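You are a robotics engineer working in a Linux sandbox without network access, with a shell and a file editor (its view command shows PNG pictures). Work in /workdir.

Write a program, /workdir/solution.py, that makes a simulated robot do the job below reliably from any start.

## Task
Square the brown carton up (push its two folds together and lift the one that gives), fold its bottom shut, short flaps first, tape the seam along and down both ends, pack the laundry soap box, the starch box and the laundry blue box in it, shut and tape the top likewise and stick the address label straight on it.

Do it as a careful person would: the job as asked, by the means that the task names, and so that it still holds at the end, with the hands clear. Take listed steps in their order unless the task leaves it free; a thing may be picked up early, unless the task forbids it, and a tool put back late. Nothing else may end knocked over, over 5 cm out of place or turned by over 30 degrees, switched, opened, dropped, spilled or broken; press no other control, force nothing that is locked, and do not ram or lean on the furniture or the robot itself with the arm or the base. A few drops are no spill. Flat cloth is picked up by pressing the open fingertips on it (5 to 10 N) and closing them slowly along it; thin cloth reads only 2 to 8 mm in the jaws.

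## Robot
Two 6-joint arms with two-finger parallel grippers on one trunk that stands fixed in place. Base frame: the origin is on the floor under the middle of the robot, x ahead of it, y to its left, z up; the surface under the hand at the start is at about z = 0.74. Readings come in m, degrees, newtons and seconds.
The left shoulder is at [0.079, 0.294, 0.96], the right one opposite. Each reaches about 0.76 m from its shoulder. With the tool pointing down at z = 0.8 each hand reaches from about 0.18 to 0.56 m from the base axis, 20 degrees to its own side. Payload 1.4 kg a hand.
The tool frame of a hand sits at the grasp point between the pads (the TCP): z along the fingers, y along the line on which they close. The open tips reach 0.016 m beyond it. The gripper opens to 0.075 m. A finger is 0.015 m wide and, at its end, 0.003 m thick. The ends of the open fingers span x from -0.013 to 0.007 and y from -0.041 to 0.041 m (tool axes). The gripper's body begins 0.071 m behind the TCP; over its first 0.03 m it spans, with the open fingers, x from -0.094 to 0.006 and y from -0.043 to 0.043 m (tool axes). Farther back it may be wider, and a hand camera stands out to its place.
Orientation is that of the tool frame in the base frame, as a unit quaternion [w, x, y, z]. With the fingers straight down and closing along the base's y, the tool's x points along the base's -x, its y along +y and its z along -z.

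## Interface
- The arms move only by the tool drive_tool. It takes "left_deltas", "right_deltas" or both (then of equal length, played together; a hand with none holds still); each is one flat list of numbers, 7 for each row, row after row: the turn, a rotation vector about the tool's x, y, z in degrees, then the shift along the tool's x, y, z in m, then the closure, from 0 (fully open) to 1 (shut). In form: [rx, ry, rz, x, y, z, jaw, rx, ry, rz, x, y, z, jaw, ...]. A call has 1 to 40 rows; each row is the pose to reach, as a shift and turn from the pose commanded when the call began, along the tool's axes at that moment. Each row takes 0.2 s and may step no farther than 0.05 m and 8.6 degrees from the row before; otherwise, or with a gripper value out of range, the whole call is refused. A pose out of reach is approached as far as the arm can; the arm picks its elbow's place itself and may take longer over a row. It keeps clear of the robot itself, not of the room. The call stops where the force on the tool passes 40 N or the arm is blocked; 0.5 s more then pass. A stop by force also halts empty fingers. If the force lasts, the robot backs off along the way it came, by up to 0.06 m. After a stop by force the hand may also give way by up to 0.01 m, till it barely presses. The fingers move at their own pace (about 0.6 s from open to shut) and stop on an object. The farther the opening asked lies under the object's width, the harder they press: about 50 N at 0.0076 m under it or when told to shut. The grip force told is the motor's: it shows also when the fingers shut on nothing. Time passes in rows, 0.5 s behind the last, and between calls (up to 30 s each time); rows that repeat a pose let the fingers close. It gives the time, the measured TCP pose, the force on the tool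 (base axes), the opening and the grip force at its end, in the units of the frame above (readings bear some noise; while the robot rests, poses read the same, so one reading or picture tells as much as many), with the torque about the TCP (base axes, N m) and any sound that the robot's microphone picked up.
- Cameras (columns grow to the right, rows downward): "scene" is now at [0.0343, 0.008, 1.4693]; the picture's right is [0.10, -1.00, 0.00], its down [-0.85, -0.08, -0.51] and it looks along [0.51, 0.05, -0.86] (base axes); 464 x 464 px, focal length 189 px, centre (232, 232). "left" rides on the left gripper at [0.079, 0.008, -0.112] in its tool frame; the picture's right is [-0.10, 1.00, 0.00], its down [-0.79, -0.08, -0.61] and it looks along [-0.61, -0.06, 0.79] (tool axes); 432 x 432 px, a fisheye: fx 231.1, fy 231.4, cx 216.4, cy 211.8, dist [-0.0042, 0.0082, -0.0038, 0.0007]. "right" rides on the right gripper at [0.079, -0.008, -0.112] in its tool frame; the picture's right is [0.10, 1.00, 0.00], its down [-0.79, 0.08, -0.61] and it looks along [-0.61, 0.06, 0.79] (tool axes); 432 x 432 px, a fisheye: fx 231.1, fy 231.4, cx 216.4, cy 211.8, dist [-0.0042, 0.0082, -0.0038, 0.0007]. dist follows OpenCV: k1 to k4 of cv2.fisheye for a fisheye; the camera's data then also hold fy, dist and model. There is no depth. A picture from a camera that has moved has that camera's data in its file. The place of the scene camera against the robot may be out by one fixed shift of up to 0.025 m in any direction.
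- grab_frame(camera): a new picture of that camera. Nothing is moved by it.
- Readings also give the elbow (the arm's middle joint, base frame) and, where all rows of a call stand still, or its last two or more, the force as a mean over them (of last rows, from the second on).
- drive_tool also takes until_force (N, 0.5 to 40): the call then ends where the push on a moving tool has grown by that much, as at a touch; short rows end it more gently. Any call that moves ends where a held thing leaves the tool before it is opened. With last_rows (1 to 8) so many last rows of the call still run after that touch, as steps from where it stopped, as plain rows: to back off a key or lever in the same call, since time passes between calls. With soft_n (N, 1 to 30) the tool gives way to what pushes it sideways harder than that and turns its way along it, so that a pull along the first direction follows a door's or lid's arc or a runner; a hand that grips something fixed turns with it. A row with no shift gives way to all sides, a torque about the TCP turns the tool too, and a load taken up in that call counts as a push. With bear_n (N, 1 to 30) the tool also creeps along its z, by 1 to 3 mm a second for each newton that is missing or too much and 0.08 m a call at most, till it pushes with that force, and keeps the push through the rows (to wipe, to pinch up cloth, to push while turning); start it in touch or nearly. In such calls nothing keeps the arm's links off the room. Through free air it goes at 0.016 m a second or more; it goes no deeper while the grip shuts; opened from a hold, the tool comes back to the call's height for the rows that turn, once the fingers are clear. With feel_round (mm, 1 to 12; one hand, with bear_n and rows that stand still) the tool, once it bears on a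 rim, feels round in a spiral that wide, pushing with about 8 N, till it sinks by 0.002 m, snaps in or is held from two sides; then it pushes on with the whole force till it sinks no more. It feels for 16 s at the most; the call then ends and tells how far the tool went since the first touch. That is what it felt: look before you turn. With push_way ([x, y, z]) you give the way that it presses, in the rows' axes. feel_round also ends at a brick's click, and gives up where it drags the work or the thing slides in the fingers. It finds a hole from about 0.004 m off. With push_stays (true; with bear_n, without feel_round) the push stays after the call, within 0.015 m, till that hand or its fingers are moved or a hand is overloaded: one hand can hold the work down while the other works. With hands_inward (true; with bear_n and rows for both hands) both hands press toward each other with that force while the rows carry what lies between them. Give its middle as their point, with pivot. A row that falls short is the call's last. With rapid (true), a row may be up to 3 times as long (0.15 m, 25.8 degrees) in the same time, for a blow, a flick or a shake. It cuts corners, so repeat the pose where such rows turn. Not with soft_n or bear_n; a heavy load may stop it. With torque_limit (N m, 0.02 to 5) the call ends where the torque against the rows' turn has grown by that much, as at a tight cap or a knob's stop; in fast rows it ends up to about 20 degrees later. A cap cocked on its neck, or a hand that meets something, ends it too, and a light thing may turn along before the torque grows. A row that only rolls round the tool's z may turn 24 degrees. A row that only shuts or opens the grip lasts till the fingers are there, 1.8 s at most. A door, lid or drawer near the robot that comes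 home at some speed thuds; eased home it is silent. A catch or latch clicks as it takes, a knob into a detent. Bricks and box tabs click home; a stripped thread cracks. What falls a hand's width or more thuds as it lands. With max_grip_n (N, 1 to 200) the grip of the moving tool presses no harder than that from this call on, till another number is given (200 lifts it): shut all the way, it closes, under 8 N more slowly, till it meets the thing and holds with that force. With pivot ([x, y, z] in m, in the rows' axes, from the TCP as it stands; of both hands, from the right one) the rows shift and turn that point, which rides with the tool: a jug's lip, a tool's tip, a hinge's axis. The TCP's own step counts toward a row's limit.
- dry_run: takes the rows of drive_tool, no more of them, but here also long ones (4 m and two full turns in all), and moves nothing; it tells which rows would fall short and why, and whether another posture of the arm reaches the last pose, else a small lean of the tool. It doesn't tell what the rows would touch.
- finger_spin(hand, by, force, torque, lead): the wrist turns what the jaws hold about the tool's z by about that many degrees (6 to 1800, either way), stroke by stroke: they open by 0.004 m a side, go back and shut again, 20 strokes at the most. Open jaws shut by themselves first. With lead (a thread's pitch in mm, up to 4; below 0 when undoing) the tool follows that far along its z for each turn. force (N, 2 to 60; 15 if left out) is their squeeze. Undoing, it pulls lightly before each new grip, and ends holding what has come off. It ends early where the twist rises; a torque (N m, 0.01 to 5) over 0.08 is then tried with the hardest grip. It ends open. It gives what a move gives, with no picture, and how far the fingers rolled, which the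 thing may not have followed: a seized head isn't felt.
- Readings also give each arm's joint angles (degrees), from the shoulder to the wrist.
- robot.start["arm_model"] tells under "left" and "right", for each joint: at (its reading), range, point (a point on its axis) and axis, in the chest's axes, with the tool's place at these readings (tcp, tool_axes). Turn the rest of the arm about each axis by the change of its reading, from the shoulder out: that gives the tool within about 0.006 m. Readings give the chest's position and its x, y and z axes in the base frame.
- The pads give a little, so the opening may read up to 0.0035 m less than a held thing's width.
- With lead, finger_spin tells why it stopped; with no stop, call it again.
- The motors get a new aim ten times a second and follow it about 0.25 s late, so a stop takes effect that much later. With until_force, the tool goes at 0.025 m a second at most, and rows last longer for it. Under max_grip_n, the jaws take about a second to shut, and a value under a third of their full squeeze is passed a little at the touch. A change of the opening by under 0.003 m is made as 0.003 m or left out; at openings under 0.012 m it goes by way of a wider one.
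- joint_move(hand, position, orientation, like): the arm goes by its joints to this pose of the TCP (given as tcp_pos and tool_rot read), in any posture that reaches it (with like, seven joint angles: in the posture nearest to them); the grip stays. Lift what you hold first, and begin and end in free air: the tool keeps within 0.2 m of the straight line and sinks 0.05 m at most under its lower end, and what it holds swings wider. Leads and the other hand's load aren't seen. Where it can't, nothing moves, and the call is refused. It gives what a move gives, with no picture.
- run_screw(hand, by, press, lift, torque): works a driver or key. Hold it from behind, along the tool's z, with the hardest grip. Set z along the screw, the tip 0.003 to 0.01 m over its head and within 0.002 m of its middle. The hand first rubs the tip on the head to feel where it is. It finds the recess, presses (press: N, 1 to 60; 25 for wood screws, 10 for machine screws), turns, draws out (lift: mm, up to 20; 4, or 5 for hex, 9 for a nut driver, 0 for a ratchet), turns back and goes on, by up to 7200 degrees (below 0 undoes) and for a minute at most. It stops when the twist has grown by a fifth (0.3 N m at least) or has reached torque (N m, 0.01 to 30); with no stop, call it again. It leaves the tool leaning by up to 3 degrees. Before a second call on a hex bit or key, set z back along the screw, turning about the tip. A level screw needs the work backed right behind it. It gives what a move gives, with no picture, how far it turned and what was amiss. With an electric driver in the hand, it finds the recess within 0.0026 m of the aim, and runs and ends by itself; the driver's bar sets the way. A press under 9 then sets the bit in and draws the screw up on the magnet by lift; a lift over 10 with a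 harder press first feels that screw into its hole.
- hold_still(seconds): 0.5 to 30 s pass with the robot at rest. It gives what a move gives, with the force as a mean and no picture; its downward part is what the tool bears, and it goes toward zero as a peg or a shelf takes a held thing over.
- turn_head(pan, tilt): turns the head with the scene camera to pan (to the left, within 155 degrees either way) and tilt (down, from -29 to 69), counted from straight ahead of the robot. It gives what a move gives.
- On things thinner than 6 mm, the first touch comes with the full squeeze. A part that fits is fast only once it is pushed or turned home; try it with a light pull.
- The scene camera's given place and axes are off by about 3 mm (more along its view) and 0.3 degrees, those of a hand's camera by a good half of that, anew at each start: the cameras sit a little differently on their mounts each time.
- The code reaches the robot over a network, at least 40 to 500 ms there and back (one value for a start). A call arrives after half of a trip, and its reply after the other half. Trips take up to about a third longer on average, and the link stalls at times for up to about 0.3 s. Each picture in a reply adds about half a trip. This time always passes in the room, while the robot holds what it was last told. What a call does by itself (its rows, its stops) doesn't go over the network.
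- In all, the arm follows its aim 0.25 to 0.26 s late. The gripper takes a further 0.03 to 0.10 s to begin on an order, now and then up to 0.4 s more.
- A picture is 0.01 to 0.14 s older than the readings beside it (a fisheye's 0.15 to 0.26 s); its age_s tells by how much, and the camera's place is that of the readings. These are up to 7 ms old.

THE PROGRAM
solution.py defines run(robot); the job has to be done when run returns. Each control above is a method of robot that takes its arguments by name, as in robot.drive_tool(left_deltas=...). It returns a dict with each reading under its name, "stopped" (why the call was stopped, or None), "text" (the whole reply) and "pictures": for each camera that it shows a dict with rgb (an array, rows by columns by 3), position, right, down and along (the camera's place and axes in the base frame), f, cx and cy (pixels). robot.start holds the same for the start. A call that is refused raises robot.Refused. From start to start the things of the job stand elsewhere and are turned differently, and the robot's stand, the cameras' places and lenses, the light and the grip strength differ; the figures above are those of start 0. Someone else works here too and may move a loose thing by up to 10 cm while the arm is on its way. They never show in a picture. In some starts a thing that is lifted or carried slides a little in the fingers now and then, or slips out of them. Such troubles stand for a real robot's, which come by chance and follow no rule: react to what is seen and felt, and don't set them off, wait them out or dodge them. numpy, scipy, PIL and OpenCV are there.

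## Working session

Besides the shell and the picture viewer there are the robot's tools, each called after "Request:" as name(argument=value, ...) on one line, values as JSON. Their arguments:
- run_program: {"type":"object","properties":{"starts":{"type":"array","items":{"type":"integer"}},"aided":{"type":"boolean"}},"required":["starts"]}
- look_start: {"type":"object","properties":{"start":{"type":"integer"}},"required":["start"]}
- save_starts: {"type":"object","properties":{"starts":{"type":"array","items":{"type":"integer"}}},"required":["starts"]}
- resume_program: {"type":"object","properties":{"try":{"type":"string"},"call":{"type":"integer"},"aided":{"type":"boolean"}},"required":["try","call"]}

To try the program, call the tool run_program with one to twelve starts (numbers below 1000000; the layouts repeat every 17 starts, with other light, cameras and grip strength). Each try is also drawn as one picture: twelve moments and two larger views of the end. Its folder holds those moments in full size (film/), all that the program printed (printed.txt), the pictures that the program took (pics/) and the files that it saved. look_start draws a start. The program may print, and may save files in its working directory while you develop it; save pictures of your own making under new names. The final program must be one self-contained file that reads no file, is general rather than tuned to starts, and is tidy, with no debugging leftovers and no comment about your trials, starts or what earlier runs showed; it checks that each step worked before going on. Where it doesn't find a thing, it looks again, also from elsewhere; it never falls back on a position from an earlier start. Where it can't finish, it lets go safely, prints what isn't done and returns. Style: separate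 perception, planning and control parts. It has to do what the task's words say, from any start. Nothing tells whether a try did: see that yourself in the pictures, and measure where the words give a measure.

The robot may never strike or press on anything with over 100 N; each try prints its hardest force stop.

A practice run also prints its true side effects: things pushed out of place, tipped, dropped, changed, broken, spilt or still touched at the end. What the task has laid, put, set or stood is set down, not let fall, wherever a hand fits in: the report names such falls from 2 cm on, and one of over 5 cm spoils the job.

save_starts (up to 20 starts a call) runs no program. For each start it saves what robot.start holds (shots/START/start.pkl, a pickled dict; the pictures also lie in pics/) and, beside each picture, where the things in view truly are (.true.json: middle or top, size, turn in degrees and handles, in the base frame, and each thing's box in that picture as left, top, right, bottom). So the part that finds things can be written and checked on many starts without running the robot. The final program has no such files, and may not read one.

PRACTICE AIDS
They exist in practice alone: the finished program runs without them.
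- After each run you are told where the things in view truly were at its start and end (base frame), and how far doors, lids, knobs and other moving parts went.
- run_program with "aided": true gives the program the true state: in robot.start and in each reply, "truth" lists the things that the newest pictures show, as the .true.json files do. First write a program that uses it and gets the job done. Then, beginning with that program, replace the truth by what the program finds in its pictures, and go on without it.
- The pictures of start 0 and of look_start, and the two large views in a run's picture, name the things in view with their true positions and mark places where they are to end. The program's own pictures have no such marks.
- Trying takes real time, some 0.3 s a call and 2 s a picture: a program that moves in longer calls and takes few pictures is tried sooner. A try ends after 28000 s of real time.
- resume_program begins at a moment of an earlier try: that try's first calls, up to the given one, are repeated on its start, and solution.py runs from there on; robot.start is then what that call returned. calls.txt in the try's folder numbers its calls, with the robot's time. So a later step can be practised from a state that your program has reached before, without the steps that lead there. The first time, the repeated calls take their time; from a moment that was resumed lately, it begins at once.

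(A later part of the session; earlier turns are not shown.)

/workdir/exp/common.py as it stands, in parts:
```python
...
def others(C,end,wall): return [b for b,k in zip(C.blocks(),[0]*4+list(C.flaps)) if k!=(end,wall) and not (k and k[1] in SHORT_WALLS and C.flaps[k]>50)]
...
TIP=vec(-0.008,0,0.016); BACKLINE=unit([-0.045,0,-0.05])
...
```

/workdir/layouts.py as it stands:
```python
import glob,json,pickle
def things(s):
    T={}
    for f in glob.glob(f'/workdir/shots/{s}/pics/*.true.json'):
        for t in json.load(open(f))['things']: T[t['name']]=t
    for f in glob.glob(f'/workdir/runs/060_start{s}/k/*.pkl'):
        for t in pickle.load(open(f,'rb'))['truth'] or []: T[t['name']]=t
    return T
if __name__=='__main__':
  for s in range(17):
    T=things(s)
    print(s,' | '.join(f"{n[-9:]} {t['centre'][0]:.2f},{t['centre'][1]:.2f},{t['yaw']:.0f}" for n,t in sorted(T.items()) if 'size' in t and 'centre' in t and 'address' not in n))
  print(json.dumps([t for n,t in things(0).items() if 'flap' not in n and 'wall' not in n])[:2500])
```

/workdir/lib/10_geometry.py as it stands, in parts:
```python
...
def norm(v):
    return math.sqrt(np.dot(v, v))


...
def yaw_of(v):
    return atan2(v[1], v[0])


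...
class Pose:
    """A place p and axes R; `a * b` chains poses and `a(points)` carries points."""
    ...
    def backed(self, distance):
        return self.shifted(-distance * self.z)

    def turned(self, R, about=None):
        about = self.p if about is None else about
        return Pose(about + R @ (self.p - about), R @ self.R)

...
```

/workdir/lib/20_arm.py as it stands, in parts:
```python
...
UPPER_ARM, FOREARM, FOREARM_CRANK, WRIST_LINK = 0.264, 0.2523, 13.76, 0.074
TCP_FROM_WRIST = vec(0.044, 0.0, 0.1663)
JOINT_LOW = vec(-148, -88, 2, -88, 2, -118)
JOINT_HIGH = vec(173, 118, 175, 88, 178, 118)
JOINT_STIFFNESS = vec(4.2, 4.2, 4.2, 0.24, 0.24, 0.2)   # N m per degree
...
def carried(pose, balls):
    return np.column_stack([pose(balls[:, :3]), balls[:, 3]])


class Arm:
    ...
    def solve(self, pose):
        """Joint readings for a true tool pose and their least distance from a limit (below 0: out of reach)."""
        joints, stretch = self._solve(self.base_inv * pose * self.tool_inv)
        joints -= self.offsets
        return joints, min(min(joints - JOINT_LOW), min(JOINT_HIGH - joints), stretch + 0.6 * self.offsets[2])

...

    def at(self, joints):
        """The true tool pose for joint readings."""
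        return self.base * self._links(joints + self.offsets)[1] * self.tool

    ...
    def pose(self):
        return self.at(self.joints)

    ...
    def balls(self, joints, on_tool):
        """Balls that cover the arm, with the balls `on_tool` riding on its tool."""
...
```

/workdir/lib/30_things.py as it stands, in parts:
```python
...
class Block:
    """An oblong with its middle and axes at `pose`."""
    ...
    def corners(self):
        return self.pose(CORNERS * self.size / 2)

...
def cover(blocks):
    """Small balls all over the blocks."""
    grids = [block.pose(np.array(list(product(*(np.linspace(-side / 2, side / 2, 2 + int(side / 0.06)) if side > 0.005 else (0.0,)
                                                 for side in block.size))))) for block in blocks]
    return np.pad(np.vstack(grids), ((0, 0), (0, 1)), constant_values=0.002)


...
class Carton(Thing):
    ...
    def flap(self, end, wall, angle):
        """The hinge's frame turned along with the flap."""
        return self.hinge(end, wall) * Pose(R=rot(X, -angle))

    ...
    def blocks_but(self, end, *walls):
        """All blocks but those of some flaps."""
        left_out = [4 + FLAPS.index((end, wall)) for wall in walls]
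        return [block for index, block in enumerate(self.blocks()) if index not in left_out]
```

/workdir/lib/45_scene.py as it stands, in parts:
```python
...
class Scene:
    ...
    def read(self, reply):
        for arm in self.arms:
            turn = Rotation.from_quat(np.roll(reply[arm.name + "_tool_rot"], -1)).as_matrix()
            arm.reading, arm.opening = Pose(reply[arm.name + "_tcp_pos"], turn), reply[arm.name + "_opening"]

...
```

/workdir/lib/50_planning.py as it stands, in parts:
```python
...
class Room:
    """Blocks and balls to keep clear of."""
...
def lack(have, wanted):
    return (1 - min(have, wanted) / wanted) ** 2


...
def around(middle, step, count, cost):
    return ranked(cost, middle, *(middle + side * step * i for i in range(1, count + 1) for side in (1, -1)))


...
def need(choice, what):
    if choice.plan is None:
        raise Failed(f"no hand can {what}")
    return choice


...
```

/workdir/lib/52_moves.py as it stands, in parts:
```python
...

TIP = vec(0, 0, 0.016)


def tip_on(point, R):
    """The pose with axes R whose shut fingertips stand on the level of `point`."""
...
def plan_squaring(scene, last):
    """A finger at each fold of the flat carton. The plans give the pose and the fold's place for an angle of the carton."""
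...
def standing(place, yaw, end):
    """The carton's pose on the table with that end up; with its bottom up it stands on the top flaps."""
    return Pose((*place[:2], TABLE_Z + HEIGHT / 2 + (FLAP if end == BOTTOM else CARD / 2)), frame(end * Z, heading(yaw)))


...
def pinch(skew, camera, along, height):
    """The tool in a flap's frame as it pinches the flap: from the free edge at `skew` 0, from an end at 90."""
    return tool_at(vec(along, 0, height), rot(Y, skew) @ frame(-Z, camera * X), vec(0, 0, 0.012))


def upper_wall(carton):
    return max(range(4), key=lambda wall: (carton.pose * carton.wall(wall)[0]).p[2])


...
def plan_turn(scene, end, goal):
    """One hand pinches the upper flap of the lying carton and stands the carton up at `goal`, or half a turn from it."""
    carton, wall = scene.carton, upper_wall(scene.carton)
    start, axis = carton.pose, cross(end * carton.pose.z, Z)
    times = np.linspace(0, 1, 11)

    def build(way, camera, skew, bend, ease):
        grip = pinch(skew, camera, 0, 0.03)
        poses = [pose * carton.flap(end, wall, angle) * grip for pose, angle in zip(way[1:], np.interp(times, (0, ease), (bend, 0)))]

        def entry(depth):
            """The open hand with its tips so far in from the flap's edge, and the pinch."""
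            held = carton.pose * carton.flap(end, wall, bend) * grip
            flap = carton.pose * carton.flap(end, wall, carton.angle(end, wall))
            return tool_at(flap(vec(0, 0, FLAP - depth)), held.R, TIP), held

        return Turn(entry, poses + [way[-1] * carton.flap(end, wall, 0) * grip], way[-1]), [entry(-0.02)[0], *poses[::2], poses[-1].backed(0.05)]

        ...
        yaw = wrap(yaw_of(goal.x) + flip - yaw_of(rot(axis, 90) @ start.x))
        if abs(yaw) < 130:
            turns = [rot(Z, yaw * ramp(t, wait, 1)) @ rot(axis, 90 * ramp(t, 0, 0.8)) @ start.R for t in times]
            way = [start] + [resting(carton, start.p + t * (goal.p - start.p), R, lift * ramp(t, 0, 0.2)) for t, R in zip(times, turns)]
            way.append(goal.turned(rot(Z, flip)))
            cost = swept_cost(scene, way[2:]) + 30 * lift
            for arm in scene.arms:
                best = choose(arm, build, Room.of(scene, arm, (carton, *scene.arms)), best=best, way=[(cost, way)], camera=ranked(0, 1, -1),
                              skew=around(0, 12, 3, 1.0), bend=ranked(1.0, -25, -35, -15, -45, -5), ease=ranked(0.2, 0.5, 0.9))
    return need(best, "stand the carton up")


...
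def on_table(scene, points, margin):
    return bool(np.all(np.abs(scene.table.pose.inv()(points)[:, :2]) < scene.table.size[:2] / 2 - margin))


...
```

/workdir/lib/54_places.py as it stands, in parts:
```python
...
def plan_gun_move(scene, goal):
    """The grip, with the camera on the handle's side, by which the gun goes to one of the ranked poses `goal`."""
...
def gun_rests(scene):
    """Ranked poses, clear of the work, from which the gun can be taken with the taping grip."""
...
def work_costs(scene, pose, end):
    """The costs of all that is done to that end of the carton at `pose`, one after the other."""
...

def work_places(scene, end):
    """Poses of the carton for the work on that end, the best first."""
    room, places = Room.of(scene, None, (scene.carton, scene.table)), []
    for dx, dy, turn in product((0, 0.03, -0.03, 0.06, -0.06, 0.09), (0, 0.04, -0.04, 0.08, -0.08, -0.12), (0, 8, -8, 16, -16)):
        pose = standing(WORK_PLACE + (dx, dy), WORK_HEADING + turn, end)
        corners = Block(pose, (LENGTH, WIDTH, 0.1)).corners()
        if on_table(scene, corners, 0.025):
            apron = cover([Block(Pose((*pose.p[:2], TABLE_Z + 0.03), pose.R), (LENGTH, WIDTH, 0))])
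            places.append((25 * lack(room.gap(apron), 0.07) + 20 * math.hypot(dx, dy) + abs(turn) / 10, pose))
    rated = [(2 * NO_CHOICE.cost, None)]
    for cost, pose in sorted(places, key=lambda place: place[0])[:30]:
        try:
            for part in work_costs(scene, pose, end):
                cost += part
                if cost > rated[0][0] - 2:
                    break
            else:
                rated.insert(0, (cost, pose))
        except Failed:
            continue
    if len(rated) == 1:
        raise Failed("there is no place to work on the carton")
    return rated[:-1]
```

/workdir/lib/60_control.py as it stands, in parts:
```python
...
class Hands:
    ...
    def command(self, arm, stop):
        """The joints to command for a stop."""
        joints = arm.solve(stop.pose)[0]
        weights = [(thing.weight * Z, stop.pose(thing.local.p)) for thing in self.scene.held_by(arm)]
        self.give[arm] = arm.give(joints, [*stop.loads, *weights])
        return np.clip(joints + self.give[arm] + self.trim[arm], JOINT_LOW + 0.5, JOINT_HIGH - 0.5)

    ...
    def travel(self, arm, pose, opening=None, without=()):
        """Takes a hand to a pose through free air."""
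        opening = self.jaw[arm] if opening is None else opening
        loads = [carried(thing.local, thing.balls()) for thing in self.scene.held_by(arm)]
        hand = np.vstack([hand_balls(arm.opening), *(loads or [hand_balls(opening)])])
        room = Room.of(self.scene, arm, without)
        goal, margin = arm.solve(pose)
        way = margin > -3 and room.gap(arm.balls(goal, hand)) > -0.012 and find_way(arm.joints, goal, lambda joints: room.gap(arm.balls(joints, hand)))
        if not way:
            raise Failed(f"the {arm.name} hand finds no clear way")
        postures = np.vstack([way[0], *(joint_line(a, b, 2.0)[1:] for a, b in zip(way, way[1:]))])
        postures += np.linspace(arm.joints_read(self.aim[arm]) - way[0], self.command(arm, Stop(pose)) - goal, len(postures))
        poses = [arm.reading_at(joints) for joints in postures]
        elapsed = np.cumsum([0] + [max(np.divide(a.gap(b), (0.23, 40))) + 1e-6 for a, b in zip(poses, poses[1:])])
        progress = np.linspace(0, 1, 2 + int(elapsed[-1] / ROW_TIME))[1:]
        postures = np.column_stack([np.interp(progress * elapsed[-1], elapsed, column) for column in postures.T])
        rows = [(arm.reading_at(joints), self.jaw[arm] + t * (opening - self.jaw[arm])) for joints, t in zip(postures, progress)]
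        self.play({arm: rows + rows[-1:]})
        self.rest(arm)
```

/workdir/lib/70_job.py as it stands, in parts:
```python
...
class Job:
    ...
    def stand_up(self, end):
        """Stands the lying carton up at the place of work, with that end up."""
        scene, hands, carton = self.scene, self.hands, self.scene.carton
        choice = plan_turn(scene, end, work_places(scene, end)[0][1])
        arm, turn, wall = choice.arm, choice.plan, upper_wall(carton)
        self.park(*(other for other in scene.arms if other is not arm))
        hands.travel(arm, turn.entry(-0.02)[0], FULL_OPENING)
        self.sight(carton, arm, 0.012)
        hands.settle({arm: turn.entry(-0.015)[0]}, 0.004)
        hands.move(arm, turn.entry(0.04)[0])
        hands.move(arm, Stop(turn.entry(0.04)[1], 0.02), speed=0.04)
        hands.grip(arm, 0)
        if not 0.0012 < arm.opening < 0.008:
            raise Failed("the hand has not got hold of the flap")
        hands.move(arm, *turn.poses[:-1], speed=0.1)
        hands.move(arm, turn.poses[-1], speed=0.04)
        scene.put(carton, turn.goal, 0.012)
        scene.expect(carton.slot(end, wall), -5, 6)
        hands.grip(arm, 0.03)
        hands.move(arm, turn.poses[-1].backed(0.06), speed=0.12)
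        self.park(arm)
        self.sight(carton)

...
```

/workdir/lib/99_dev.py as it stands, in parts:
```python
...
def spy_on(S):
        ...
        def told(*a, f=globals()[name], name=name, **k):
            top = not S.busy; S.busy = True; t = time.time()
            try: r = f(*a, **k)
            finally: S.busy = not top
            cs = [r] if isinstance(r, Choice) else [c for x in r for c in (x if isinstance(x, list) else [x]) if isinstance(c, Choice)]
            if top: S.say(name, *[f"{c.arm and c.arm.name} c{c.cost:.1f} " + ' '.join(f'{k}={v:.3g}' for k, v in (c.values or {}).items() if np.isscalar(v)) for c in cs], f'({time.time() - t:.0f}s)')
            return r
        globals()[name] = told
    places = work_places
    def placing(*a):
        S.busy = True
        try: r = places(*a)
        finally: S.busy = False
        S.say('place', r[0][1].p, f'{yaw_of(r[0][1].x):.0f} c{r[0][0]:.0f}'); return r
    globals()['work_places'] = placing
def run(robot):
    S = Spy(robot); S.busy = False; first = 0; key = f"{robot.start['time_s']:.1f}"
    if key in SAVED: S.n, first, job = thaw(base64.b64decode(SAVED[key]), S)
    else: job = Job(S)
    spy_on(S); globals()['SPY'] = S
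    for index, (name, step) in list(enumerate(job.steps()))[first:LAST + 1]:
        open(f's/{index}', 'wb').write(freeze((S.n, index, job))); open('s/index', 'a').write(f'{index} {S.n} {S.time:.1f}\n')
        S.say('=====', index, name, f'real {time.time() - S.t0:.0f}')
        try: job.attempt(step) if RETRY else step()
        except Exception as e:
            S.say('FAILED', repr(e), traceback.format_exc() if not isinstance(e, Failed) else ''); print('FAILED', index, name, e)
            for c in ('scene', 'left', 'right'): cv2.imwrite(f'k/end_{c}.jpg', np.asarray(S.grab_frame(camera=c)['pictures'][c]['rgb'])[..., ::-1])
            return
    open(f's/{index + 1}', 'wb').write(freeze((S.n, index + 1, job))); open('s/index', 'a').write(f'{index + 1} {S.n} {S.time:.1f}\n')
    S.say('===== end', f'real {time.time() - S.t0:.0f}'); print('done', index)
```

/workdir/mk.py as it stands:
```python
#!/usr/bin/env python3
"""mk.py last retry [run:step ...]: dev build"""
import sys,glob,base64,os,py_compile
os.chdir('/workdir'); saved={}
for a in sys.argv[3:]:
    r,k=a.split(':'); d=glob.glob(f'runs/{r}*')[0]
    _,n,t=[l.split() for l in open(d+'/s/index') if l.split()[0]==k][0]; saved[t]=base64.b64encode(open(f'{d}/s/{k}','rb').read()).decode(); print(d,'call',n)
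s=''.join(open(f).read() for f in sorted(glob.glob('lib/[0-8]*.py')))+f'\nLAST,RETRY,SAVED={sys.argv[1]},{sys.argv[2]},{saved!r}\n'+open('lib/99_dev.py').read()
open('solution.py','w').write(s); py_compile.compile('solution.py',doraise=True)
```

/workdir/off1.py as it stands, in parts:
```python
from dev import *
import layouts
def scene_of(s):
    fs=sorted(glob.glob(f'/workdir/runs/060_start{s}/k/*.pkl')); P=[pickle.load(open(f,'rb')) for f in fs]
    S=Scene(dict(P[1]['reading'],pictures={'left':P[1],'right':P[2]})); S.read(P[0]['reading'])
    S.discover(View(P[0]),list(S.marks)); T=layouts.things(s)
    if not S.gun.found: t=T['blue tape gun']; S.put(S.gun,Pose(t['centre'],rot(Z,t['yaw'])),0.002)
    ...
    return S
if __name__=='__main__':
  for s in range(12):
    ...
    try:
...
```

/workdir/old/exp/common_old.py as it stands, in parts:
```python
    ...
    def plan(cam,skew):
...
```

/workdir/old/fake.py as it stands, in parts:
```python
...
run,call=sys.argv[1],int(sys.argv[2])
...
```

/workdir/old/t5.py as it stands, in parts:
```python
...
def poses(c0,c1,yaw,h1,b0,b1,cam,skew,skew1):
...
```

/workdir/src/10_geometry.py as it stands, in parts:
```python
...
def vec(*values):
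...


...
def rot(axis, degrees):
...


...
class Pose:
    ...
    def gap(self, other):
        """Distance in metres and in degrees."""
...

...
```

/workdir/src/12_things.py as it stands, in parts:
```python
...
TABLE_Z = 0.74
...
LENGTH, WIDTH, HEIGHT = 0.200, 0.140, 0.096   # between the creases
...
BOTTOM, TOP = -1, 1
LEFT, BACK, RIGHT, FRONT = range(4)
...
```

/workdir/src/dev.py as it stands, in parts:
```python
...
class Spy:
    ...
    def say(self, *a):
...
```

```bash
cd /workdir; cat > off3.py <<'E'
from off1 import *
import __main__,dev
for s in range(12):
    S=scene_of(s); C=S.carton; g=plan_gun_move(S,gun_rests(S)).plan[1]; S.put(S.gun,g,0.002)
    l,r,slide=plan_squaring(S,148); C.put(C.pose*Pose(-slide*X)); C.values[SQUARE]=85
    o=f'{s} c {C.pose.p[:2].round(2)} z{yaw_of(C.pose.z):.0f} slide {slide} {l.cost:.0f} {r.cost:.0f} '
    for goal in ((0.41,-0.15,-52),(0.44,-0.23,-60)):
        try: c=plan_turn(S,BOTTOM,standing(goal[:2],goal[2],BOTTOM)); o+=f' | {c.arm.name} {c.cost:.0f} {[v for v in c.values.values() if np.isscalar(v)]}'
        except Failed: o+=' | none'
    print(o)
    if s==0:
      wall=upper_wall(C)
      for a in S.arms:
        for cam,skew,bend in product((1,-1),(-36,0,36),(-25,-45)):
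            P=C.pose*C.flap(BOTTOM,wall,bend)*pinch(skew,cam,0,0.03); j,m=a.solve(P.backed(0.05))
            if m>-10: print(a.name,cam,skew,bend,j.round(),round(m),round(Room.of(S,a,(C,*S.arms)).gap(a.balls(j,SHUT_HAND)),3))
E
python3 off3.py
```

```text
0 c [ 0.45 -0.15] z2 slide 0.07 0 0  | none | right 11 [-1, 36, -25, 0.5]
left 1 0 -25 [ 78.  62.  47.  52. 153. -21.] 18 -0.009
left 1 36 -25 [ 73.  28. 120. -34. 124. -61.] 54 0.028
left 1 36 -45 [ 66.  22. 106.  -1. 108. -46.] 69 0.054
left -1 36 -25 [ 62.  24. 135. -47. 114. 115.] 3 0.069
right 1 -36 -25 [-13.  -7. 170. -42.  40.  80.] 5 0.094
right 1 -36 -45 [-10. -13. 150.   6.  46.  77.] 25 0.14
right 1 0 -25 [ 38. -38. 174. -17. 122. 107.] 1 0.08
right 1 0 -45 [ 28. -31. 149.  20. 108. 109.] 9 0.14
right -1 -36 -25 [ 13. -37. 179. -29.  64. -85.] -4 0.076
right -1 -36 -45 [ 10. -32. 154.   9.  60. -84.] 21 0.139
right -1 0 -25 [ 59. -13. 161. -17. 139. -57.] 14 0.077
right -1 0 -45 [ 48. -15. 139.  21. 121. -54.] 36 0.126
right -1 36 -25 [ 62.  33. 107.  62. 158.   7.] 20 0.067
right -1 36 -45 [ 57.  29.  99.  67. 144. -13.] 21 0.087
1 c [ 0.52 -0.18] z-32 slide 0.07 5 0  | none | right 4 [-1, -24, -25, 0.5]
2 c [ 0.46 -0.39] z-3 slide 0.1 2 1  | none | right 12 [-1, 36, -35, 0.5]
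3 c [ 0.43 -0.23] z29 slide 0.07 0 1  | none | right 18 [-1, 36, -45, 0.5]
4 c [ 0.47 -0.25] z6 slide 0.07 4 0  | none | right 11 [-1, 36, -25, 0.5]
5 c [ 0.46 -0.17] z34 slide 0.07 0 1  | none | right 13 [-1, 36, -45, 0.5]
6 c [ 0.48 -0.24] z-34 slide 0.1 5 0  | right 6 [-1, -24, -25, 0.5] | right 4 [-1, -24, -25, 0.5]
7 c [ 0.43 -0.2 ] z15 slide 0.07 1 0  | none | right 11 [-1, 36, -25, 0.5]
8 c [ 0.47 -0.25] z20 slide 0.07 2 1  | none | right 12 [-1, 36, -35, 0.5]
9 c [ 0.36 -0.11] z-13 slide 0.07 4 1  | right 17 [-1, -36, -45, 0.5] | none
10 c [ 0.37 -0.11] z25 slide 0.13 8 0  | none | right 20 [-1, 36, -45, 0.5]
11 c [ 0.5  -0.14] z-39 slide 0.07 3 0  | right 6 [-1, -24, -25, 0.5] | right 4 [-1, -24, -25, 0.5]
```

```bash
cd /workdir; cat > off3.py <<'E'
from off1 import *
S=scene_of(0); C=S.carton; C.values[SQUARE]=88
for goal in ((0.41,-0.15,-52),(0.41,-0.15,128),(0.44,-0.23,120)):
  G=standing(goal[:2],goal[2],BOTTOM)
  for a in S.arms:
    for cam in (1,-1):
      print(goal,a.name,cam,[(sk,*[round(a.solve((G*C.flap(BOTTOM,BACK,0)*pinch(sk,cam,0,0.03)).backed(b))[1]) for b in (0,0.05)]) for sk in (-60,-48,-36,-24,-12,0,12,24,36,48,60)], a.solve(G*C.flap(BOTTOM,BACK,0)*pinch(36,cam,0,0.03))[0].round())
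E
python3 off3.py | sed 's/, / /g'
```

```text
(0.41 -0.15 -52) left 1 [(-60 -57 -56) (-48 -55 -54) (-36 -54 -53) (-24 -54 -53) (-12 -54 -53) (0 -54 -65) (12 -93 -123) (24 -139 -175) (36 -181 -221) (48 -216 -261) (60 -246 -293)] [  59.   73.   14.  130.   86. -175.]
(0.41 -0.15 -52) left -1 [(-60 77 68) (-48 69 66) (-36 28 35) (-24 -25 -28) (-12 -76 -88) (0 -123 -143) (12 -167 -193) (24 -204 -237) (36 -236 -274) (48 -261 -303) (60 -279 -324)] [ 58.  78.  14. 124.  87.   5.]
(0.41 -0.15 -52) right 1 [(-60 21 6) (-48 25 10) (-36 26 13) (-24 25 13) (-12 23 11) (0 19 8) (12 11 2) (24 3 -5) (36 -6 -13) (48 -17 -24) (60 -29 -35)] [   9.   20.   90.   89.   59. -124.]
(0.41 -0.15 -52) right -1 [(-60 13 -1) (-48 23 7) (-36 24 11) (-24 24 12) (-12 22 10) (0 18 7) (12 14 2) (24 8 -4) (36 1 -12) (48 -7 -20) (60 -16 -29)] [-0. 32. 85. 87. 62. 46.]
(0.41 -0.15 128) left 1 [(-60 -288 -333) (-48 -270 -312) (-36 -245 -283) (-24 -213 -246) (-12 -176 -202) (0 -132 -152) (12 -84 -96) (24 -33 -36) (36 20 27) (48 68 65) (60 80 70)] [44. 48. 48. 48. 85. -6.]
(0.41 -0.15 128) left -1 [(-60 -255 -302) (-48 -225 -270) (-36 -190 -230) (-24 -148 -184) (-12 -102 -131) (0 -54 -74) (12 -54 -54) (24 -54 -54) (36 -55 -54) (48 -55 -55) (60 -57 -56)] [ 43.  31.  89.  24.  85. 173.]
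(0.41 -0.15 128) right 1 [(-60 -44 -74) (-48 -32 -62) (-36 -26 -49) (-24 -21 -37) (-12 -9 -24) (0 -1 -21) (12 5 -13) (24 9 -6) (36 11 -3) (48 12 -4) (60 9 -10)] [ 34.  39.  61.  77. 126.  85.]
(0.41 -0.15 128) right -1 [(-60 -45 -68) (-48 -35 -52) (-36 -28 -37) (-24 -11 -28) (-12 -2 -24) (0 5 -11) (12 9 -4) (24 13 0) (36 14 1) (48 14 0) (60 11 -5)] [ 43.  42.  68.  74. 126. -84.]
(0.44 -0.23 120) left 1 [(-60 -374 -419) (-48 -356 -397) (-36 -330 -367) (-24 -298 -329) (-12 -259 -284) (0 -215 -232) (12 -167 -176) (24 -116 -116) (36 -63 -53) (48 -12 9) (60 36 67)] [ 47.  69.  14.  62.  82. -11.]
(0.44 -0.23 120) left -1 [(-60 -341 -387) (-48 -310 -354) (-36 -274 -313) (-24 -231 -265) (-12 -184 -211) (0 -134 -153) (12 -82 -92) (24 -49 -49) (36 -50 -49) (48 -52 -51) (60 -54 -53)] [ 45.  55.  47.  42.  81. 168.]
(0.44 -0.23 120) right 1 [(-60 -60 -92) (-48 -48 -79) (-36 -34 -64) (-24 -22 -49) (-12 -18 -33) (0 -4 -20) (12 5 -16) (24 11 -3) (36 15 2) (48 18 3) (60 18 1)] [ 22.  38.  63.  73. 126.  80.]
(0.44 -0.23 120) right -1 [(-60 -51 -83) (-48 -37 -66) (-36 -30 -48) (-24 -18 -30) (-12 -4 -25) (0 4 -12) (12 11 -2) (24 15 3) (36 19 6) (48 21 7) (60 21 4)] [ 31.  39.  72.  69. 126. -89.]
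```

```bash
cd /workdir; cat > ed.py <<'E'
def sub(f,a,b):
    import glob
    f=glob.glob('/workdir/lib/'+f+'*')[0]; s=open(f).read(); assert s.count(a)==1,(f,a,s.count(a)); open(f,'w').write(s.replace(a,b))
def between(f,a,b,new):
    import glob
    f=glob.glob('/workdir/lib/'+f+'*')[0]; s=open(f).read(); assert s.count(a)==1,(f,a,s.count(a)); i=s.index(a); j=s.index(b,i+1) if b else len(s); open(f,'w').write(s[:i]+new+s[j:])
E
python3 - <<'E'
from ed import *
sub('20','''    def at(self, joints):''','''    def eased(self, pose):
        """The pose, turned about the fingertips as little as brings it within reach."""
        for _ in range(10):
            margin, tip = self.margin(pose), pose(TIP)
            if margin > 2:
                break
            slope = vec(*(self.margin(pose.turned(rot(axis, 1), tip)) - margin for axis in (X, Y, Z))) + 1e-9
            pose = pose.turned(rot(slope, min((2.5 - margin) / norm(slope), 2.5)), tip)
        return pose

    def at(self, joints):''')
sub('20','TCP_FROM_WRIST = vec(0.044, 0.0, 0.1663)\n','TCP_FROM_WRIST = vec(0.044, 0.0, 0.1663)\nTIP = vec(0, 0, 0.016)\n')
sub('52','TIP = vec(0, 0, 0.016)\n\n\n','\n')
sub('60','joints = arm.solve(stop.pose)[0]','joints = arm.solve(arm.eased(stop.pose))[0]')
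sub('60','goal, margin = arm.solve(pose)\n        way = margin > -3','goal, margin = arm.solve(arm.eased(pose))\n        way = margin > 0')
sub('52','*poses[::2], poses[-1].backed(0.05)]','*poses[::2], poses[-1]]')
sub('52','skew=around(0, 12, 3, 1.0), bend','skew=around(0, 12, 4, 1.0), bend')
E
cat > off3.py <<'E'
from off1 import *
for s in range(12):
    S=scene_of(s); C=S.carton; g=plan_gun_move(S,gun_rests(S)).plan[1]; S.put(S.gun,g,0.002)
    l,r,slide=plan_squaring(S,148); C.put(C.pose*Pose(-slide*X)); C.values[SQUARE]=85
    o=f'{s} c {C.pose.p[:2].round(2)} z{yaw_of(C.pose.z):.0f} slide {slide} {l.cost:.0f} {r.cost:.0f} '
    for goal in ((0.41,-0.15,-52),(0.41,-0.19,-60),(0.44,-0.23,-60)):
        try: c=plan_turn(S,BOTTOM,standing(goal[:2],goal[2],BOTTOM)); o+=f' | {c.arm.name} {c.cost:.0f} {[v for v in c.values.values() if np.isscalar(v)]}'
        except Failed: o+=' | none'
    print(o)
E
python3 off3.py
```

```text
0 c [ 0.45 -0.15] z2 slide 0.07 0 0  | left 5 [1, 48, -35, 0.5] | left 6 [1, 48, -35, 0.5] | right 8 [-1, 36, -25, 0.5]
1 c [ 0.52 -0.18] z-32 slide 0.07 5 0  | left 21 [1, 48, -25, 0.5] | right 1 [-1, -12, -25, 0.5] | right 1 [-1, -12, -25, 0.5]
2 c [ 0.46 -0.39] z-3 slide 0.1 2 1  | none | none | right 5 [-1, 48, -35, 0.5]
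3 c [ 0.43 -0.23] z29 slide 0.07 0 1  | right 10 [-1, 12, -45, 0.5] | right 9 [1, 24, -45, 0.5] | right 9 [1, 24, -45, 0.5]
4 c [ 0.47 -0.25] z6 slide 0.07 4 0  | right 11 [-1, 36, -25, 0.5] | right 7 [-1, 24, -25, 0.5] | right 4 [-1, 36, -25, 0.5]
5 c [ 0.46 -0.17] z34 slide 0.07 0 1  | right 7 [-1, 48, -45, 0.5] | right 7 [-1, 36, -45, 0.5] | right 6 [-1, 48, -45, 0.5]
6 c [ 0.48 -0.24] z-34 slide 0.1 5 0  | right 2 [-1, -12, -25, 0.5] | right 1 [-1, -12, -25, 0.5] | right 1 [-1, -12, -25, 0.5]
7 c [ 0.43 -0.2 ] z15 slide 0.07 1 0  | right 6 [-1, 36, -25, 0.5] | right 6 [-1, 36, -25, 0.5] | right 4 [-1, 36, -25, 0.5]
8 c [ 0.47 -0.25] z20 slide 0.07 2 1  | right 14 [-1, 48, -35, 0.5] | right 7 [-1, 36, -45, 0.5] | right 6 [-1, 48, -35, 0.5]
9 c [ 0.36 -0.11] z-13 slide 0.07 4 1  | left 5 [1, 48, -35, 0.5] | left 5 [1, 48, -35, 0.5] | right 43 [-1, 24, -45, 0.5]
10 c [ 0.37 -0.11] z25 slide 0.13 8 0  | right 9 [-1, 24, -45, 0.5] | right 7 [-1, 12, -35, 0.5] | right 6 [-1, 24, -45, 0.5]
11 c [ 0.5  -0.14] z-39 slide 0.07 3 0  | right 1 [-1, -12, -25, 0.5] | right 1 [-1, -12, -25, 0.5] | right 1 [-1, -12, -25, 0.5]
```

```bash
cd /workdir; python3 - <<'E'
from ed import *
between('54','def work_places(',None,'''def plan_work_place(scene, end, plan_getting_there):
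    """The choice that `plan_getting_there` gives for the pose at which the work on that end goes best."""
    room, places = Room.of(scene, None, (scene.carton, scene.table)), []
    for dx, dy, turn in product((0, 0.03, -0.03, 0.06, -0.06, 0.09), (0, 0.04, -0.04, 0.08, -0.08, -0.12), (0, 8, -8, 16, -16)):
        pose = standing(WORK_PLACE + (dx, dy), WORK_HEADING + turn, end)
        if on_table(scene, Block(pose, (LENGTH, WIDTH, 0.1)).corners(), 0.015):
            apron = cover([Block(Pose((*pose.p[:2], TABLE_Z + 0.03), pose.R), (LENGTH, WIDTH, 0))])
            places.append((25 * lack(room.gap(apron), 0.07) + 20 * math.hypot(dx, dy) + abs(turn) / 10, pose))
    best = Choice(2 * NO_CHOICE.cost, None, None, None)
    for count, (cost, pose) in enumerate(sorted(places, key=lambda place: place[0])):
        if best.cost < 24 + count:
            break
        try:
            for part in work_costs(scene, pose, end):
                cost += part
                if cost > best.cost:
                    break
            else:
                choice = plan_getting_there(scene, end, pose)
                best = min(best, choice._replace(cost=cost + choice.cost), key=lambda choice: choice.cost)
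        except Failed:
            continue
    return need(best, "bring the carton to a place of work")
''')
sub('70','plan_turn(scene, end, work_places(scene, end)[0][1])','plan_work_place(scene, end, plan_turn)')
sub('52','''        return Turn(entry, poses +''','''        if others.gap(carried(entry(0.04)[0], OPEN_HAND)) < 0.004:
            return None, ()
        return Turn(entry, poses +''')
sub('52','''    times = np.linspace(0, 1, 11)
''','''    times, others = np.linspace(0, 1, 11), Room(carton.blocks_but(end, wall))
''')
between('99','    places = work_places','def run(','')
sub('99',"if top: S.say(name,","if top and name == 'plan_work_place': S.say('goal', r.plan.goal.p, round(yaw_of(r.plan.goal.x)))\n            if top: S.say(name,")
E
export OMP_NUM_THREADS=1 OPENBLAS_NUM_THREADS=1; python3 fake.py
```

```text
0 sim 187 calls 57 real 3 
1 sim 186 calls 56 real 13 
2 sim 78 calls 26 real 18 FAILED 3 stand the carton with its bottom up: no hand can bring the carton to a place of work @stand_up:162 plan_work_place:76 need:120
3 sim 183 calls 56 real 11 
4 sim 183 calls 56 real 21 
5 sim 182 calls 56 real 4 
6 sim 185 calls 56 real 7 
7 sim 185 calls 56 real 4 
8 sim 184 calls 56 real 7 
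9 sim 193 calls 58 real 14 
10 sim 180 calls 56 real 7 
11 sim 185 calls 56 real 7 
```

```bash
cd /workdir; ./mk.py 6 0; cat > lg.sh <<'E'
#!/bin/bash
# lg.sh run [from [to]] : log lines by call number
cd /workdir; d=$(ls -d runs/$1* | head -1); awk -v a=${2:-0} -v b=${3:-99999} '$1+0>=a && $1+0<=b || $1+0==0' $d/log.txt | grep -E "${G:-.}" | cut -c1-${W:-190}
E
cat > mont.py <<'E'
#!/usr/bin/env python3
"""mont.py run name... : montage of k/NAME.jpg"""
import sys,glob,cv2,numpy as np,os
ims=[]; run=None
for a in sys.argv[1:]:
    if '_start' in a: run=glob.glob(f'/workdir/runs/{a}')[0]; continue
    n,*crop=a.split(':'); f=glob.glob(f'{run}/film/{n[1:]}*')[0] if n[0]=='f' else f'{run}/k/{int(n):03d}.jpg' if n.isdigit() else f'{run}/k/{n}.jpg'
    im=cv2.imread(f)
    if crop: x,y,w=map(float,crop[0].split(',')); H,W=im.shape[:2]; im=im[int(y*H):int(y*H+w*H),int(x*W):int(x*W+w*H)]
    S=int(os.environ.get('S',480)); im=cv2.resize(im,(S*im.shape[1]//im.shape[0],S),interpolation=cv2.INTER_AREA if im.shape[0]>S else cv2.INTER_CUBIC); cv2.putText(im,n,(4,16),0,0.55,(0,0,255),2); ims.append(im)
c=int(os.environ.get('C',3 if len(ims)!=4 else 2)); W=max(i.shape[1] for i in ims); ims=[np.pad(i,((0,0),(0,W-i.shape[1]),(0,0))) for i in ims]
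while len(ims)>c and len(ims)%c: ims.append(ims[0]*0)
cv2.imwrite('/workdir/v/m.png',np.vstack([np.hstack(ims[i:i+c]) for i in range(0,len(ims),c)]))
E
chmod +x mont.py lg.sh
```

```text
(no output)
```

Request:
run_program(starts=[0,9,12,14], aided=true)

```text
start 0: the program ran to its end; ended at 60 s after 40 calls; force stops 1, the hardest at 40 N; side effects: order carton right is still touched; order carton left is still touched; picture: runs/061_start0/film.png
truly, at the start (base frame, m): brown carton middle [0.445, -0.088, 0.742], turned -88.0 degrees; laundry soap box middle [0.358, 0.17, 0.755], turned -145.0 degrees; brown carton inside top [0.403, -0.09, 0.813], turned -88.0 degrees; starch box middle [0.535, 0.088, 0.758], turned -168.0 degrees; laundry blue box middle [0.346, 0.267, 0.757], turned 44.0 degrees; address label middle [0.499, 0.217, 0.815], turned -71.0 degrees; brown carton left bottom flap middle [0.364, -0.061, 0.748], turned to 0.0 degrees (shut 90.0, open 0.0); label feeder middle [0.523, 0.225, 0.777], turned -71.0 degrees; brown carton front bottom flap middle [0.361, -0.092, 0.742], turned to 0.0 degrees (shut 90.0, open 0.0); brown carton left wall middle [0.444, -0.058, 0.748], turned to 2.0 degrees (shut 90.0, open 0.0); brown carton back bottom flap middle [0.366, -0.231, 0.751], turned to 0.0 degrees (shut 90.0, open 0.0); brown carton back wall middle [0.45, -0.228, 0.751], turned to 178.0 degrees (shut 90.0, open 0.0); brown carton left top flap middle [0.524, -0.055, 0.748], turned to 0.0 degrees (shut 90.0, open 0.0); brown carton front top flap middle [0.529, -0.085, 0.742], turned to 0.0 degrees (shut 90.0, open 0.0); brown carton back top flap middle [0.534, -0.225, 0.751], turned to 0.0 degrees (shut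 90.0, open 0.0)
truly, at the end (base frame, m): brown carton middle [0.45, -0.119, 0.75], turned -90.0 degrees; laundry soap box middle [0.358, 0.17, 0.755], turned -145.0 degrees; brown carton inside top [0.408, -0.115, 0.821], turned -90.0 degrees; starch box middle [0.535, 0.088, 0.758], turned -168.0 degrees; laundry blue box middle [0.346, 0.267, 0.757], turned 44.0 degrees; address label middle [0.499, 0.217, 0.815], turned -71.0 degrees; brown carton left wall middle [0.449, -0.051, 0.808], turned to 58.1 degrees (shut 90.0, open 0.0); brown carton right wall middle [0.451, -0.254, 0.819], turned to 58.1 degrees (shut 90.0, open 0.0); brown carton left bottom flap middle [0.369, -0.051, 0.808], turned to 0.0 degrees (shut 90.0, open 0.0); brown carton right bottom flap middle [0.371, -0.254, 0.819], turned to -0.0 degrees (shut 90.0, open 0.0); brown carton back wall middle [0.451, -0.185, 0.877], turned to 121.9 degrees (shut 90.0, open 0.0); brown carton left top flap middle [0.529, -0.05, 0.807], turned to 0.0 degrees (shut 90.0, open 0.0); brown carton right top flap middle [0.531, -0.253, 0.819], turned to -0.0 degrees (shut 90.0, open 0.0); brown carton front bottom flap middle [0.366, -0.12, 0.75], turned to 0.0 degrees (shut 90.0, open 0.0); brown carton back bottom flap middle [0.367, -0.186, 0.877], turned to 0.0 degrees (shut 90.0, open 0.0); brown carton back top flap middle [0.535, -0.184, 0.877], turned to 0.0 degrees (shut 90.0, open 0.0)
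truly, parts that move: brown carton left bottom flap turns from 90 (shut) to 0 (open) degrees: 0 at the start, 0 to 0 on the way, 0 at the end; brown carton front bottom flap turns from 90 (shut) to 0 (open) degrees: 0 at the start, 0 to 0 on the way, 0 at the end; brown carton left wall turns from 90 (shut) to 0 (open) degrees: 2 at the start, 2 to 58.1 on the way, 58.1 at the end; brown carton back bottom flap turns from 90 (shut) to 0 (open) degrees: 0 at the start, 0 to 0 on the way, 0 at the end; brown carton back wall turns from 90 (shut) to 0 (open) degrees: 178 at the start, 121.9 to 178 on the way, 121.9 at the end; brown carton left top flap turns from 90 (shut) to 0 (open) degrees: 0 at the start, 0 to 0 on the way, 0 at the end; brown carton front top flap turns from 90 (shut) to 0 (open) degrees: 0 at the start, 0 to 0 on the way, 0 at the end; brown carton back top flap turns from 90 (shut) to 0 (open) degrees: 0 at the start, 0 to 0 on the way, 0 at the end
FAILED 2 square the carton up a move was stopped: stopped in row 7 (left hand): the force on the tool passed its limit at 40 N (the readings are from after the stop); the commanded pose is now the measured one

start 9: the program ran to its end; ended at 45 s after 35 calls; force stops 1, the hardest at 40 N; side effects: order carton back is still touched; order carton left is still touched; picture: runs/061_start9/film.png
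truly, at the start (base frame, m): brown carton middle [0.389, -0.046, 0.742], turned -104.0 degrees; laundry soap box middle [0.346, 0.198, 0.755], turned -71.0 degrees; brown carton inside top [0.348, -0.036, 0.813], turned -104.0 degrees; starch box middle [0.322, 0.378, 0.758], turned -30.0 degrees; laundry blue box middle [0.469, 0.107, 0.757], turned -4.0 degrees; address label middle [0.52, 0.222, 0.815], turned -98.0 degrees; brown carton back bottom flap middle [0.275, -0.162, 0.751], turned to 0.0 degrees (shut 90.0, open 0.0); brown carton front bottom flap middle [0.308, -0.026, 0.742], turned to 0.0 degrees (shut 90.0, open 0.0); brown carton left bottom flap middle [0.319, 0.002, 0.748], turned to 0.0 degrees (shut 90.0, open 0.0); brown carton back wall middle [0.356, -0.182, 0.751], turned to 178.0 degrees (shut 90.0, open 0.0); brown carton left wall middle [0.396, -0.017, 0.748], turned to 2.0 degrees (shut 90.0, open 0.0); brown carton left top flap middle [0.474, -0.035, 0.748], turned to 0.0 degrees (shut 90.0, open 0.0); brown carton back top flap middle [0.438, -0.202, 0.751], turned to 0.0 degrees (shut 90.0, open 0.0); brown carton front top flap middle [0.471, -0.066, 0.742], turned to 0.0 degrees (shut 90.0, open 0.0); blue tape gun middle [0.388, -0.403, 0.769], turned 5.0 degrees; leaflet middle [0.682, -0.115, 0.873], turned -95.0 degrees
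truly, at the end (base frame, m): laundry soap box middle [0.346, 0.198, 0.755], turned -71.0 degrees; brown carton inside top [0.352, -0.039, 0.814], turned -105.0 degrees; laundry blue box middle [0.469, 0.107, 0.757], turned -4.0 degrees; address label middle [0.52, 0.222, 0.815], turned -98.0 degrees; brown carton right wall middle [0.349, -0.215, 0.744], turned to 2.0 degrees (shut 90.0, open 0.0); brown carton left wall middle [0.401, -0.021, 0.748], turned to 2.0 degrees (shut 90.0, open 0.0); brown carton left bottom flap middle [0.324, -0.001, 0.748], turned to 0.0 degrees (shut 90.0, open 0.0); brown carton back wall middle [0.357, -0.185, 0.751], turned to 178.0 degrees (shut 90.0, open 0.0); brown carton right bottom flap middle [0.272, -0.194, 0.744], turned to -0.0 degrees (shut 90.0, open 0.0); brown carton left top flap middle [0.478, -0.042, 0.748], turned to 0.0 degrees (shut 90.0, open 0.0); brown carton front bottom flap middle [0.312, -0.029, 0.742], turned to 0.0 degrees (shut 90.0, open 0.0); brown carton back bottom flap middle [0.276, -0.164, 0.751], turned to 0.0 degrees (shut 90.0, open 0.0); brown carton back top flap middle [0.438, -0.207, 0.751], turned to 0.0 degrees (shut 90.0, open 0.0); label feeder middle [0.546, 0.219, 0.777], turned -98.0 degrees; blue tape gun middle [0.348, -0.577, 0.769], turned 15.0 degrees; leaflet middle [0.682, -0.115, 0.873], turned -95.0 degrees
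truly, parts that move: brown carton back bottom flap turns from 90 (shut) to 0 (open) degrees: 0 at the start, 0 to 0 on the way, 0 at the end; brown carton front bottom flap turns from 90 (shut) to 0 (open) degrees: 0 at the start, 0 to 0 on the way, 0 at the end; brown carton left bottom flap turns from 90 (shut) to 0 (open) degrees: 0 at the start, 0 to 0 on the way, 0 at the end; brown carton back wall turns from 90 (shut) to 0 (open) degrees: 178 at the start, 178 to 178 on the way, 178 at the end; brown carton left wall turns from 90 (shut) to 0 (open) degrees: 2 at the start, 2 to 2 on the way, 2 at the end; brown carton left top flap turns from 90 (shut) to 0 (open) degrees: 0 at the start, 0 to 0 on the way, 0 at the end; brown carton back top flap turns from 90 (shut) to 0 (open) degrees: 0 at the start, 0 to 0 on the way, 0 at the end; brown carton front top flap turns from 90 (shut) to 0 (open) degrees: 0 at the start, 0 to 0 on the way, 0 at the end
FAILED 2 square the carton up a move was stopped: stopped in row 4 (left hand): the force on the tool passed its limit at 40 N (the readings are from after the stop); the commanded pose is now the measured one

start 12: the program ran to its end; ended at 56 s after 37 calls; force stops 1, the hardest at 40 N; side effects: order carton right is still touched; order carton left is still touched; picture: runs/061_start12/film.png
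truly, at the start (base frame, m): brown carton middle [0.47, -0.18, 0.742], turned -90.0 degrees; laundry soap box middle [0.326, 0.03, 0.755], turned -90.0 degrees; brown carton inside top [0.428, -0.18, 0.813], turned -90.0 degrees; starch box middle [0.353, 0.202, 0.758], turned 81.0 degrees; laundry blue box middle [0.465, 0.214, 0.757], turned -158.0 degrees; address label middle [0.58, 0.06, 0.815], turned -90.0 degrees; brown carton left bottom flap middle [0.39, -0.15, 0.748], turned to 0.0 degrees (shut 90.0, open 0.0); brown carton front bottom flap middle [0.386, -0.18, 0.742], turned to 0.0 degrees (shut 90.0, open 0.0); brown carton left wall middle [0.47, -0.15, 0.748], turned to 2.0 degrees (shut 90.0, open 0.0); brown carton back bottom flap middle [0.386, -0.32, 0.751], turned to 0.0 degrees (shut 90.0, open 0.0); brown carton back wall middle [0.47, -0.32, 0.751], turned to 178.0 degrees (shut 90.0, open 0.0); brown carton left top flap middle [0.55, -0.15, 0.748], turned to 0.0 degrees (shut 90.0, open 0.0); brown carton front top flap middle [0.554, -0.18, 0.742], turned to 0.0 degrees (shut 90.0, open 0.0); brown carton back top flap middle [0.554, -0.32, 0.751], turned to 0.0 degrees (shut 90.0, open 0.0); label feeder middle [0.606, 0.06, 0.777], turned -90.0 degrees; blue tape gun middle [0.488, -0.553, 0.769], turned 5.0 degrees
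truly, at the end (base frame, m): brown carton middle [0.471, -0.179, 0.754], turned -91.0 degrees; laundry soap box middle [0.326, 0.03, 0.755], turned -90.0 degrees; brown carton inside top [0.429, -0.17, 0.825], turned -91.0 degrees; starch box middle [0.353, 0.202, 0.758], turned 81.0 degrees; laundry blue box middle [0.465, 0.214, 0.757], turned -158.0 degrees; address label middle [0.58, 0.06, 0.815], turned -90.0 degrees; brown carton left wall middle [0.471, -0.137, 0.783], turned to 25.4 degrees (shut 90.0, open 0.0); brown carton right wall middle [0.47, -0.338, 0.803], turned to 25.4 degrees (shut 90.0, open 0.0); brown carton left bottom flap middle [0.392, -0.137, 0.783], turned to 0.0 degrees (shut 90.0, open 0.0); brown carton back wall middle [0.47, -0.297, 0.832], turned to 154.6 degrees (shut 90.0, open 0.0); brown carton right bottom flap middle [0.39, -0.337, 0.803], turned to -0.0 degrees (shut 90.0, open 0.0); brown carton left top flap middle [0.551, -0.138, 0.783], turned to 0.0 degrees (shut 90.0, open 0.0); brown carton front bottom flap middle [0.387, -0.178, 0.754], turned to 0.0 degrees (shut 90.0, open 0.0); brown carton back bottom flap middle [0.386, -0.296, 0.832], turned to 0.0 degrees (shut 90.0, open 0.0); brown carton back top flap middle [0.554, -0.297, 0.832], turned to 0.0 degrees (shut 90.0, open 0.0); label feeder middle [0.606, 0.06, 0.777], turned -90.0 degrees
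truly, parts that move: brown carton left bottom flap turns from 90 (shut) to 0 (open) degrees: 0 at the start, 0 to 0 on the way, 0 at the end; brown carton front bottom flap turns from 90 (shut) to 0 (open) degrees: 0 at the start, 0 to 0 on the way, 0 at the end; brown carton left wall turns from 90 (shut) to 0 (open) degrees: 2 at the start, 2 to 25.4 on the way, 25.4 at the end; brown carton back bottom flap turns from 90 (shut) to 0 (open) degrees: 0 at the start, 0 to 0 on the way, 0 at the end; brown carton back wall turns from 90 (shut) to 0 (open) degrees: 178 at the start, 154.6 to 178 on the way, 154.6 at the end; brown carton left top flap turns from 90 (shut) to 0 (open) degrees: 0 at the start, 0 to 0 on the way, 0 at the end; brown carton front top flap turns from 90 (shut) to 0 (open) degrees: 0 at the start, 0 to 0 on the way, 0 at the end; brown carton back top flap turns from 90 (shut) to 0 (open) degrees: 0 at the start, 0 to 0 on the way, 0 at the end
FAILED 2 square the carton up a move was stopped: stopped in row 16 (left hand): the force on the tool passed its limit at 40 N (the readings are from after the stop); the commanded pose is now the measured one

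start 14: the program ran to its end; ended at 52 s after 37 calls; force stops 0; side effects: order carton is still touched; picture: runs/061_start14/film.png
truly, at the start (base frame, m): brown carton middle [0.337, -0.164, 0.742], turned -75.0 degrees; laundry soap box middle [0.468, 0.249, 0.755], turned -4.0 degrees; brown carton inside top [0.296, -0.175, 0.813], turned -75.0 degrees; starch box middle [0.333, 0.058, 0.758], turned 55.0 degrees; laundry blue box middle [0.322, 0.25, 0.757], turned -122.0 degrees; address label middle [0.505, 0.065, 0.815], turned -85.0 degrees; brown carton left wall middle [0.329, -0.135, 0.748], turned to 2.0 degrees (shut 90.0, open 0.0); brown carton left top flap middle [0.406, -0.114, 0.748], turned to 0.0 degrees (shut 90.0, open 0.0); brown carton front top flap middle [0.418, -0.142, 0.742], turned to 0.0 degrees (shut 90.0, open 0.0); brown carton left bottom flap middle [0.252, -0.156, 0.748], turned to 0.0 degrees (shut 90.0, open 0.0); brown carton front bottom flap middle [0.256, -0.186, 0.742], turned to 0.0 degrees (shut 90.0, open 0.0); brown carton back wall middle [0.373, -0.299, 0.751], turned to 178.0 degrees (shut 90.0, open 0.0); brown carton back top flap middle [0.454, -0.278, 0.751], turned to 0.0 degrees (shut 90.0, open 0.0); brown carton back bottom flap middle [0.292, -0.321, 0.751], turned to 0.0 degrees (shut 90.0, open 0.0); label feeder middle [0.531, 0.067, 0.777], turned -85.0 degrees; blue tape gun middle [0.438, -0.503, 0.769], turned 5.0 degrees
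truly, at the end (base frame, m): brown carton middle [0.336, -0.161, 0.742], turned -76.0 degrees; laundry soap box middle [0.468, 0.249, 0.755], turned -4.0 degrees; brown carton inside top [0.295, -0.171, 0.814], turned -76.0 degrees; starch box middle [0.333, 0.058, 0.758], turned 55.0 degrees; laundry blue box middle [0.322, 0.25, 0.757], turned -122.0 degrees; address label middle [0.505, 0.065, 0.815], turned -85.0 degrees; brown carton right wall middle [0.378, -0.326, 0.744], turned to 2.0 degrees (shut 90.0, open 0.0); brown carton left wall middle [0.329, -0.131, 0.748], turned to 2.0 degrees (shut 90.0, open 0.0); brown carton back wall middle [0.37, -0.296, 0.751], turned to 178.0 degrees (shut 90.0, open 0.0); brown carton right bottom flap middle [0.3, -0.345, 0.744], turned to -0.0 degrees (shut 90.0, open 0.0); brown carton left top flap middle [0.406, -0.112, 0.748], turned to 0.0 degrees (shut 90.0, open 0.0); brown carton left bottom flap middle [0.251, -0.151, 0.748], turned to 0.0 degrees (shut 90.0, open 0.0); brown carton back bottom flap middle [0.289, -0.317, 0.751], turned to 0.0 degrees (shut 90.0, open 0.0); brown carton back top flap middle [0.452, -0.276, 0.751], turned to 0.0 degrees (shut 90.0, open 0.0); brown carton front bottom flap middle [0.255, -0.181, 0.742], turned to -0.0 degrees (shut 90.0, open 0.0); blue tape gun middle [0.442, -0.571, 0.769], turned 30.0 degrees
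truly, parts that move: brown carton left wall turns from 90 (shut) to 0 (open) degrees: 2 at the start, 2 to 2 on the way, 2 at the end; brown carton left top flap turns from 90 (shut) to 0 (open) degrees: 0 at the start, 0 to 0 on the way, 0 at the end; brown carton front top flap turns from 90 (shut) to 0 (open) degrees: 0 at the start, 0 to 0 on the way, 0 at the end; brown carton left bottom flap turns from 90 (shut) to 0 (open) degrees: 0 at the start, 0 to 0 on the way, 0 at the end; brown carton front bottom flap turns from 90 (shut) to 0 (open) degrees: 0 at the start, 0 to 0 on the way, -0 at the end; brown carton back wall turns from 90 (shut) to 0 (open) degrees: 178 at the start, 178 to 178 on the way, 178 at the end; brown carton back top flap turns from 90 (shut) to 0 (open) degrees: 0 at the start, 0 to 0 on the way, 0 at the end; brown carton back bottom flap turns from 90 (shut) to 0 (open) degrees: 0 at the start, 0 to 0 on the way, 0 at the end
FAILED 2 square the carton up a move was stopped: stopped in row 3 (left hand): the arm was blocked (hand on something outside); the commanded pose is now the measured one
```

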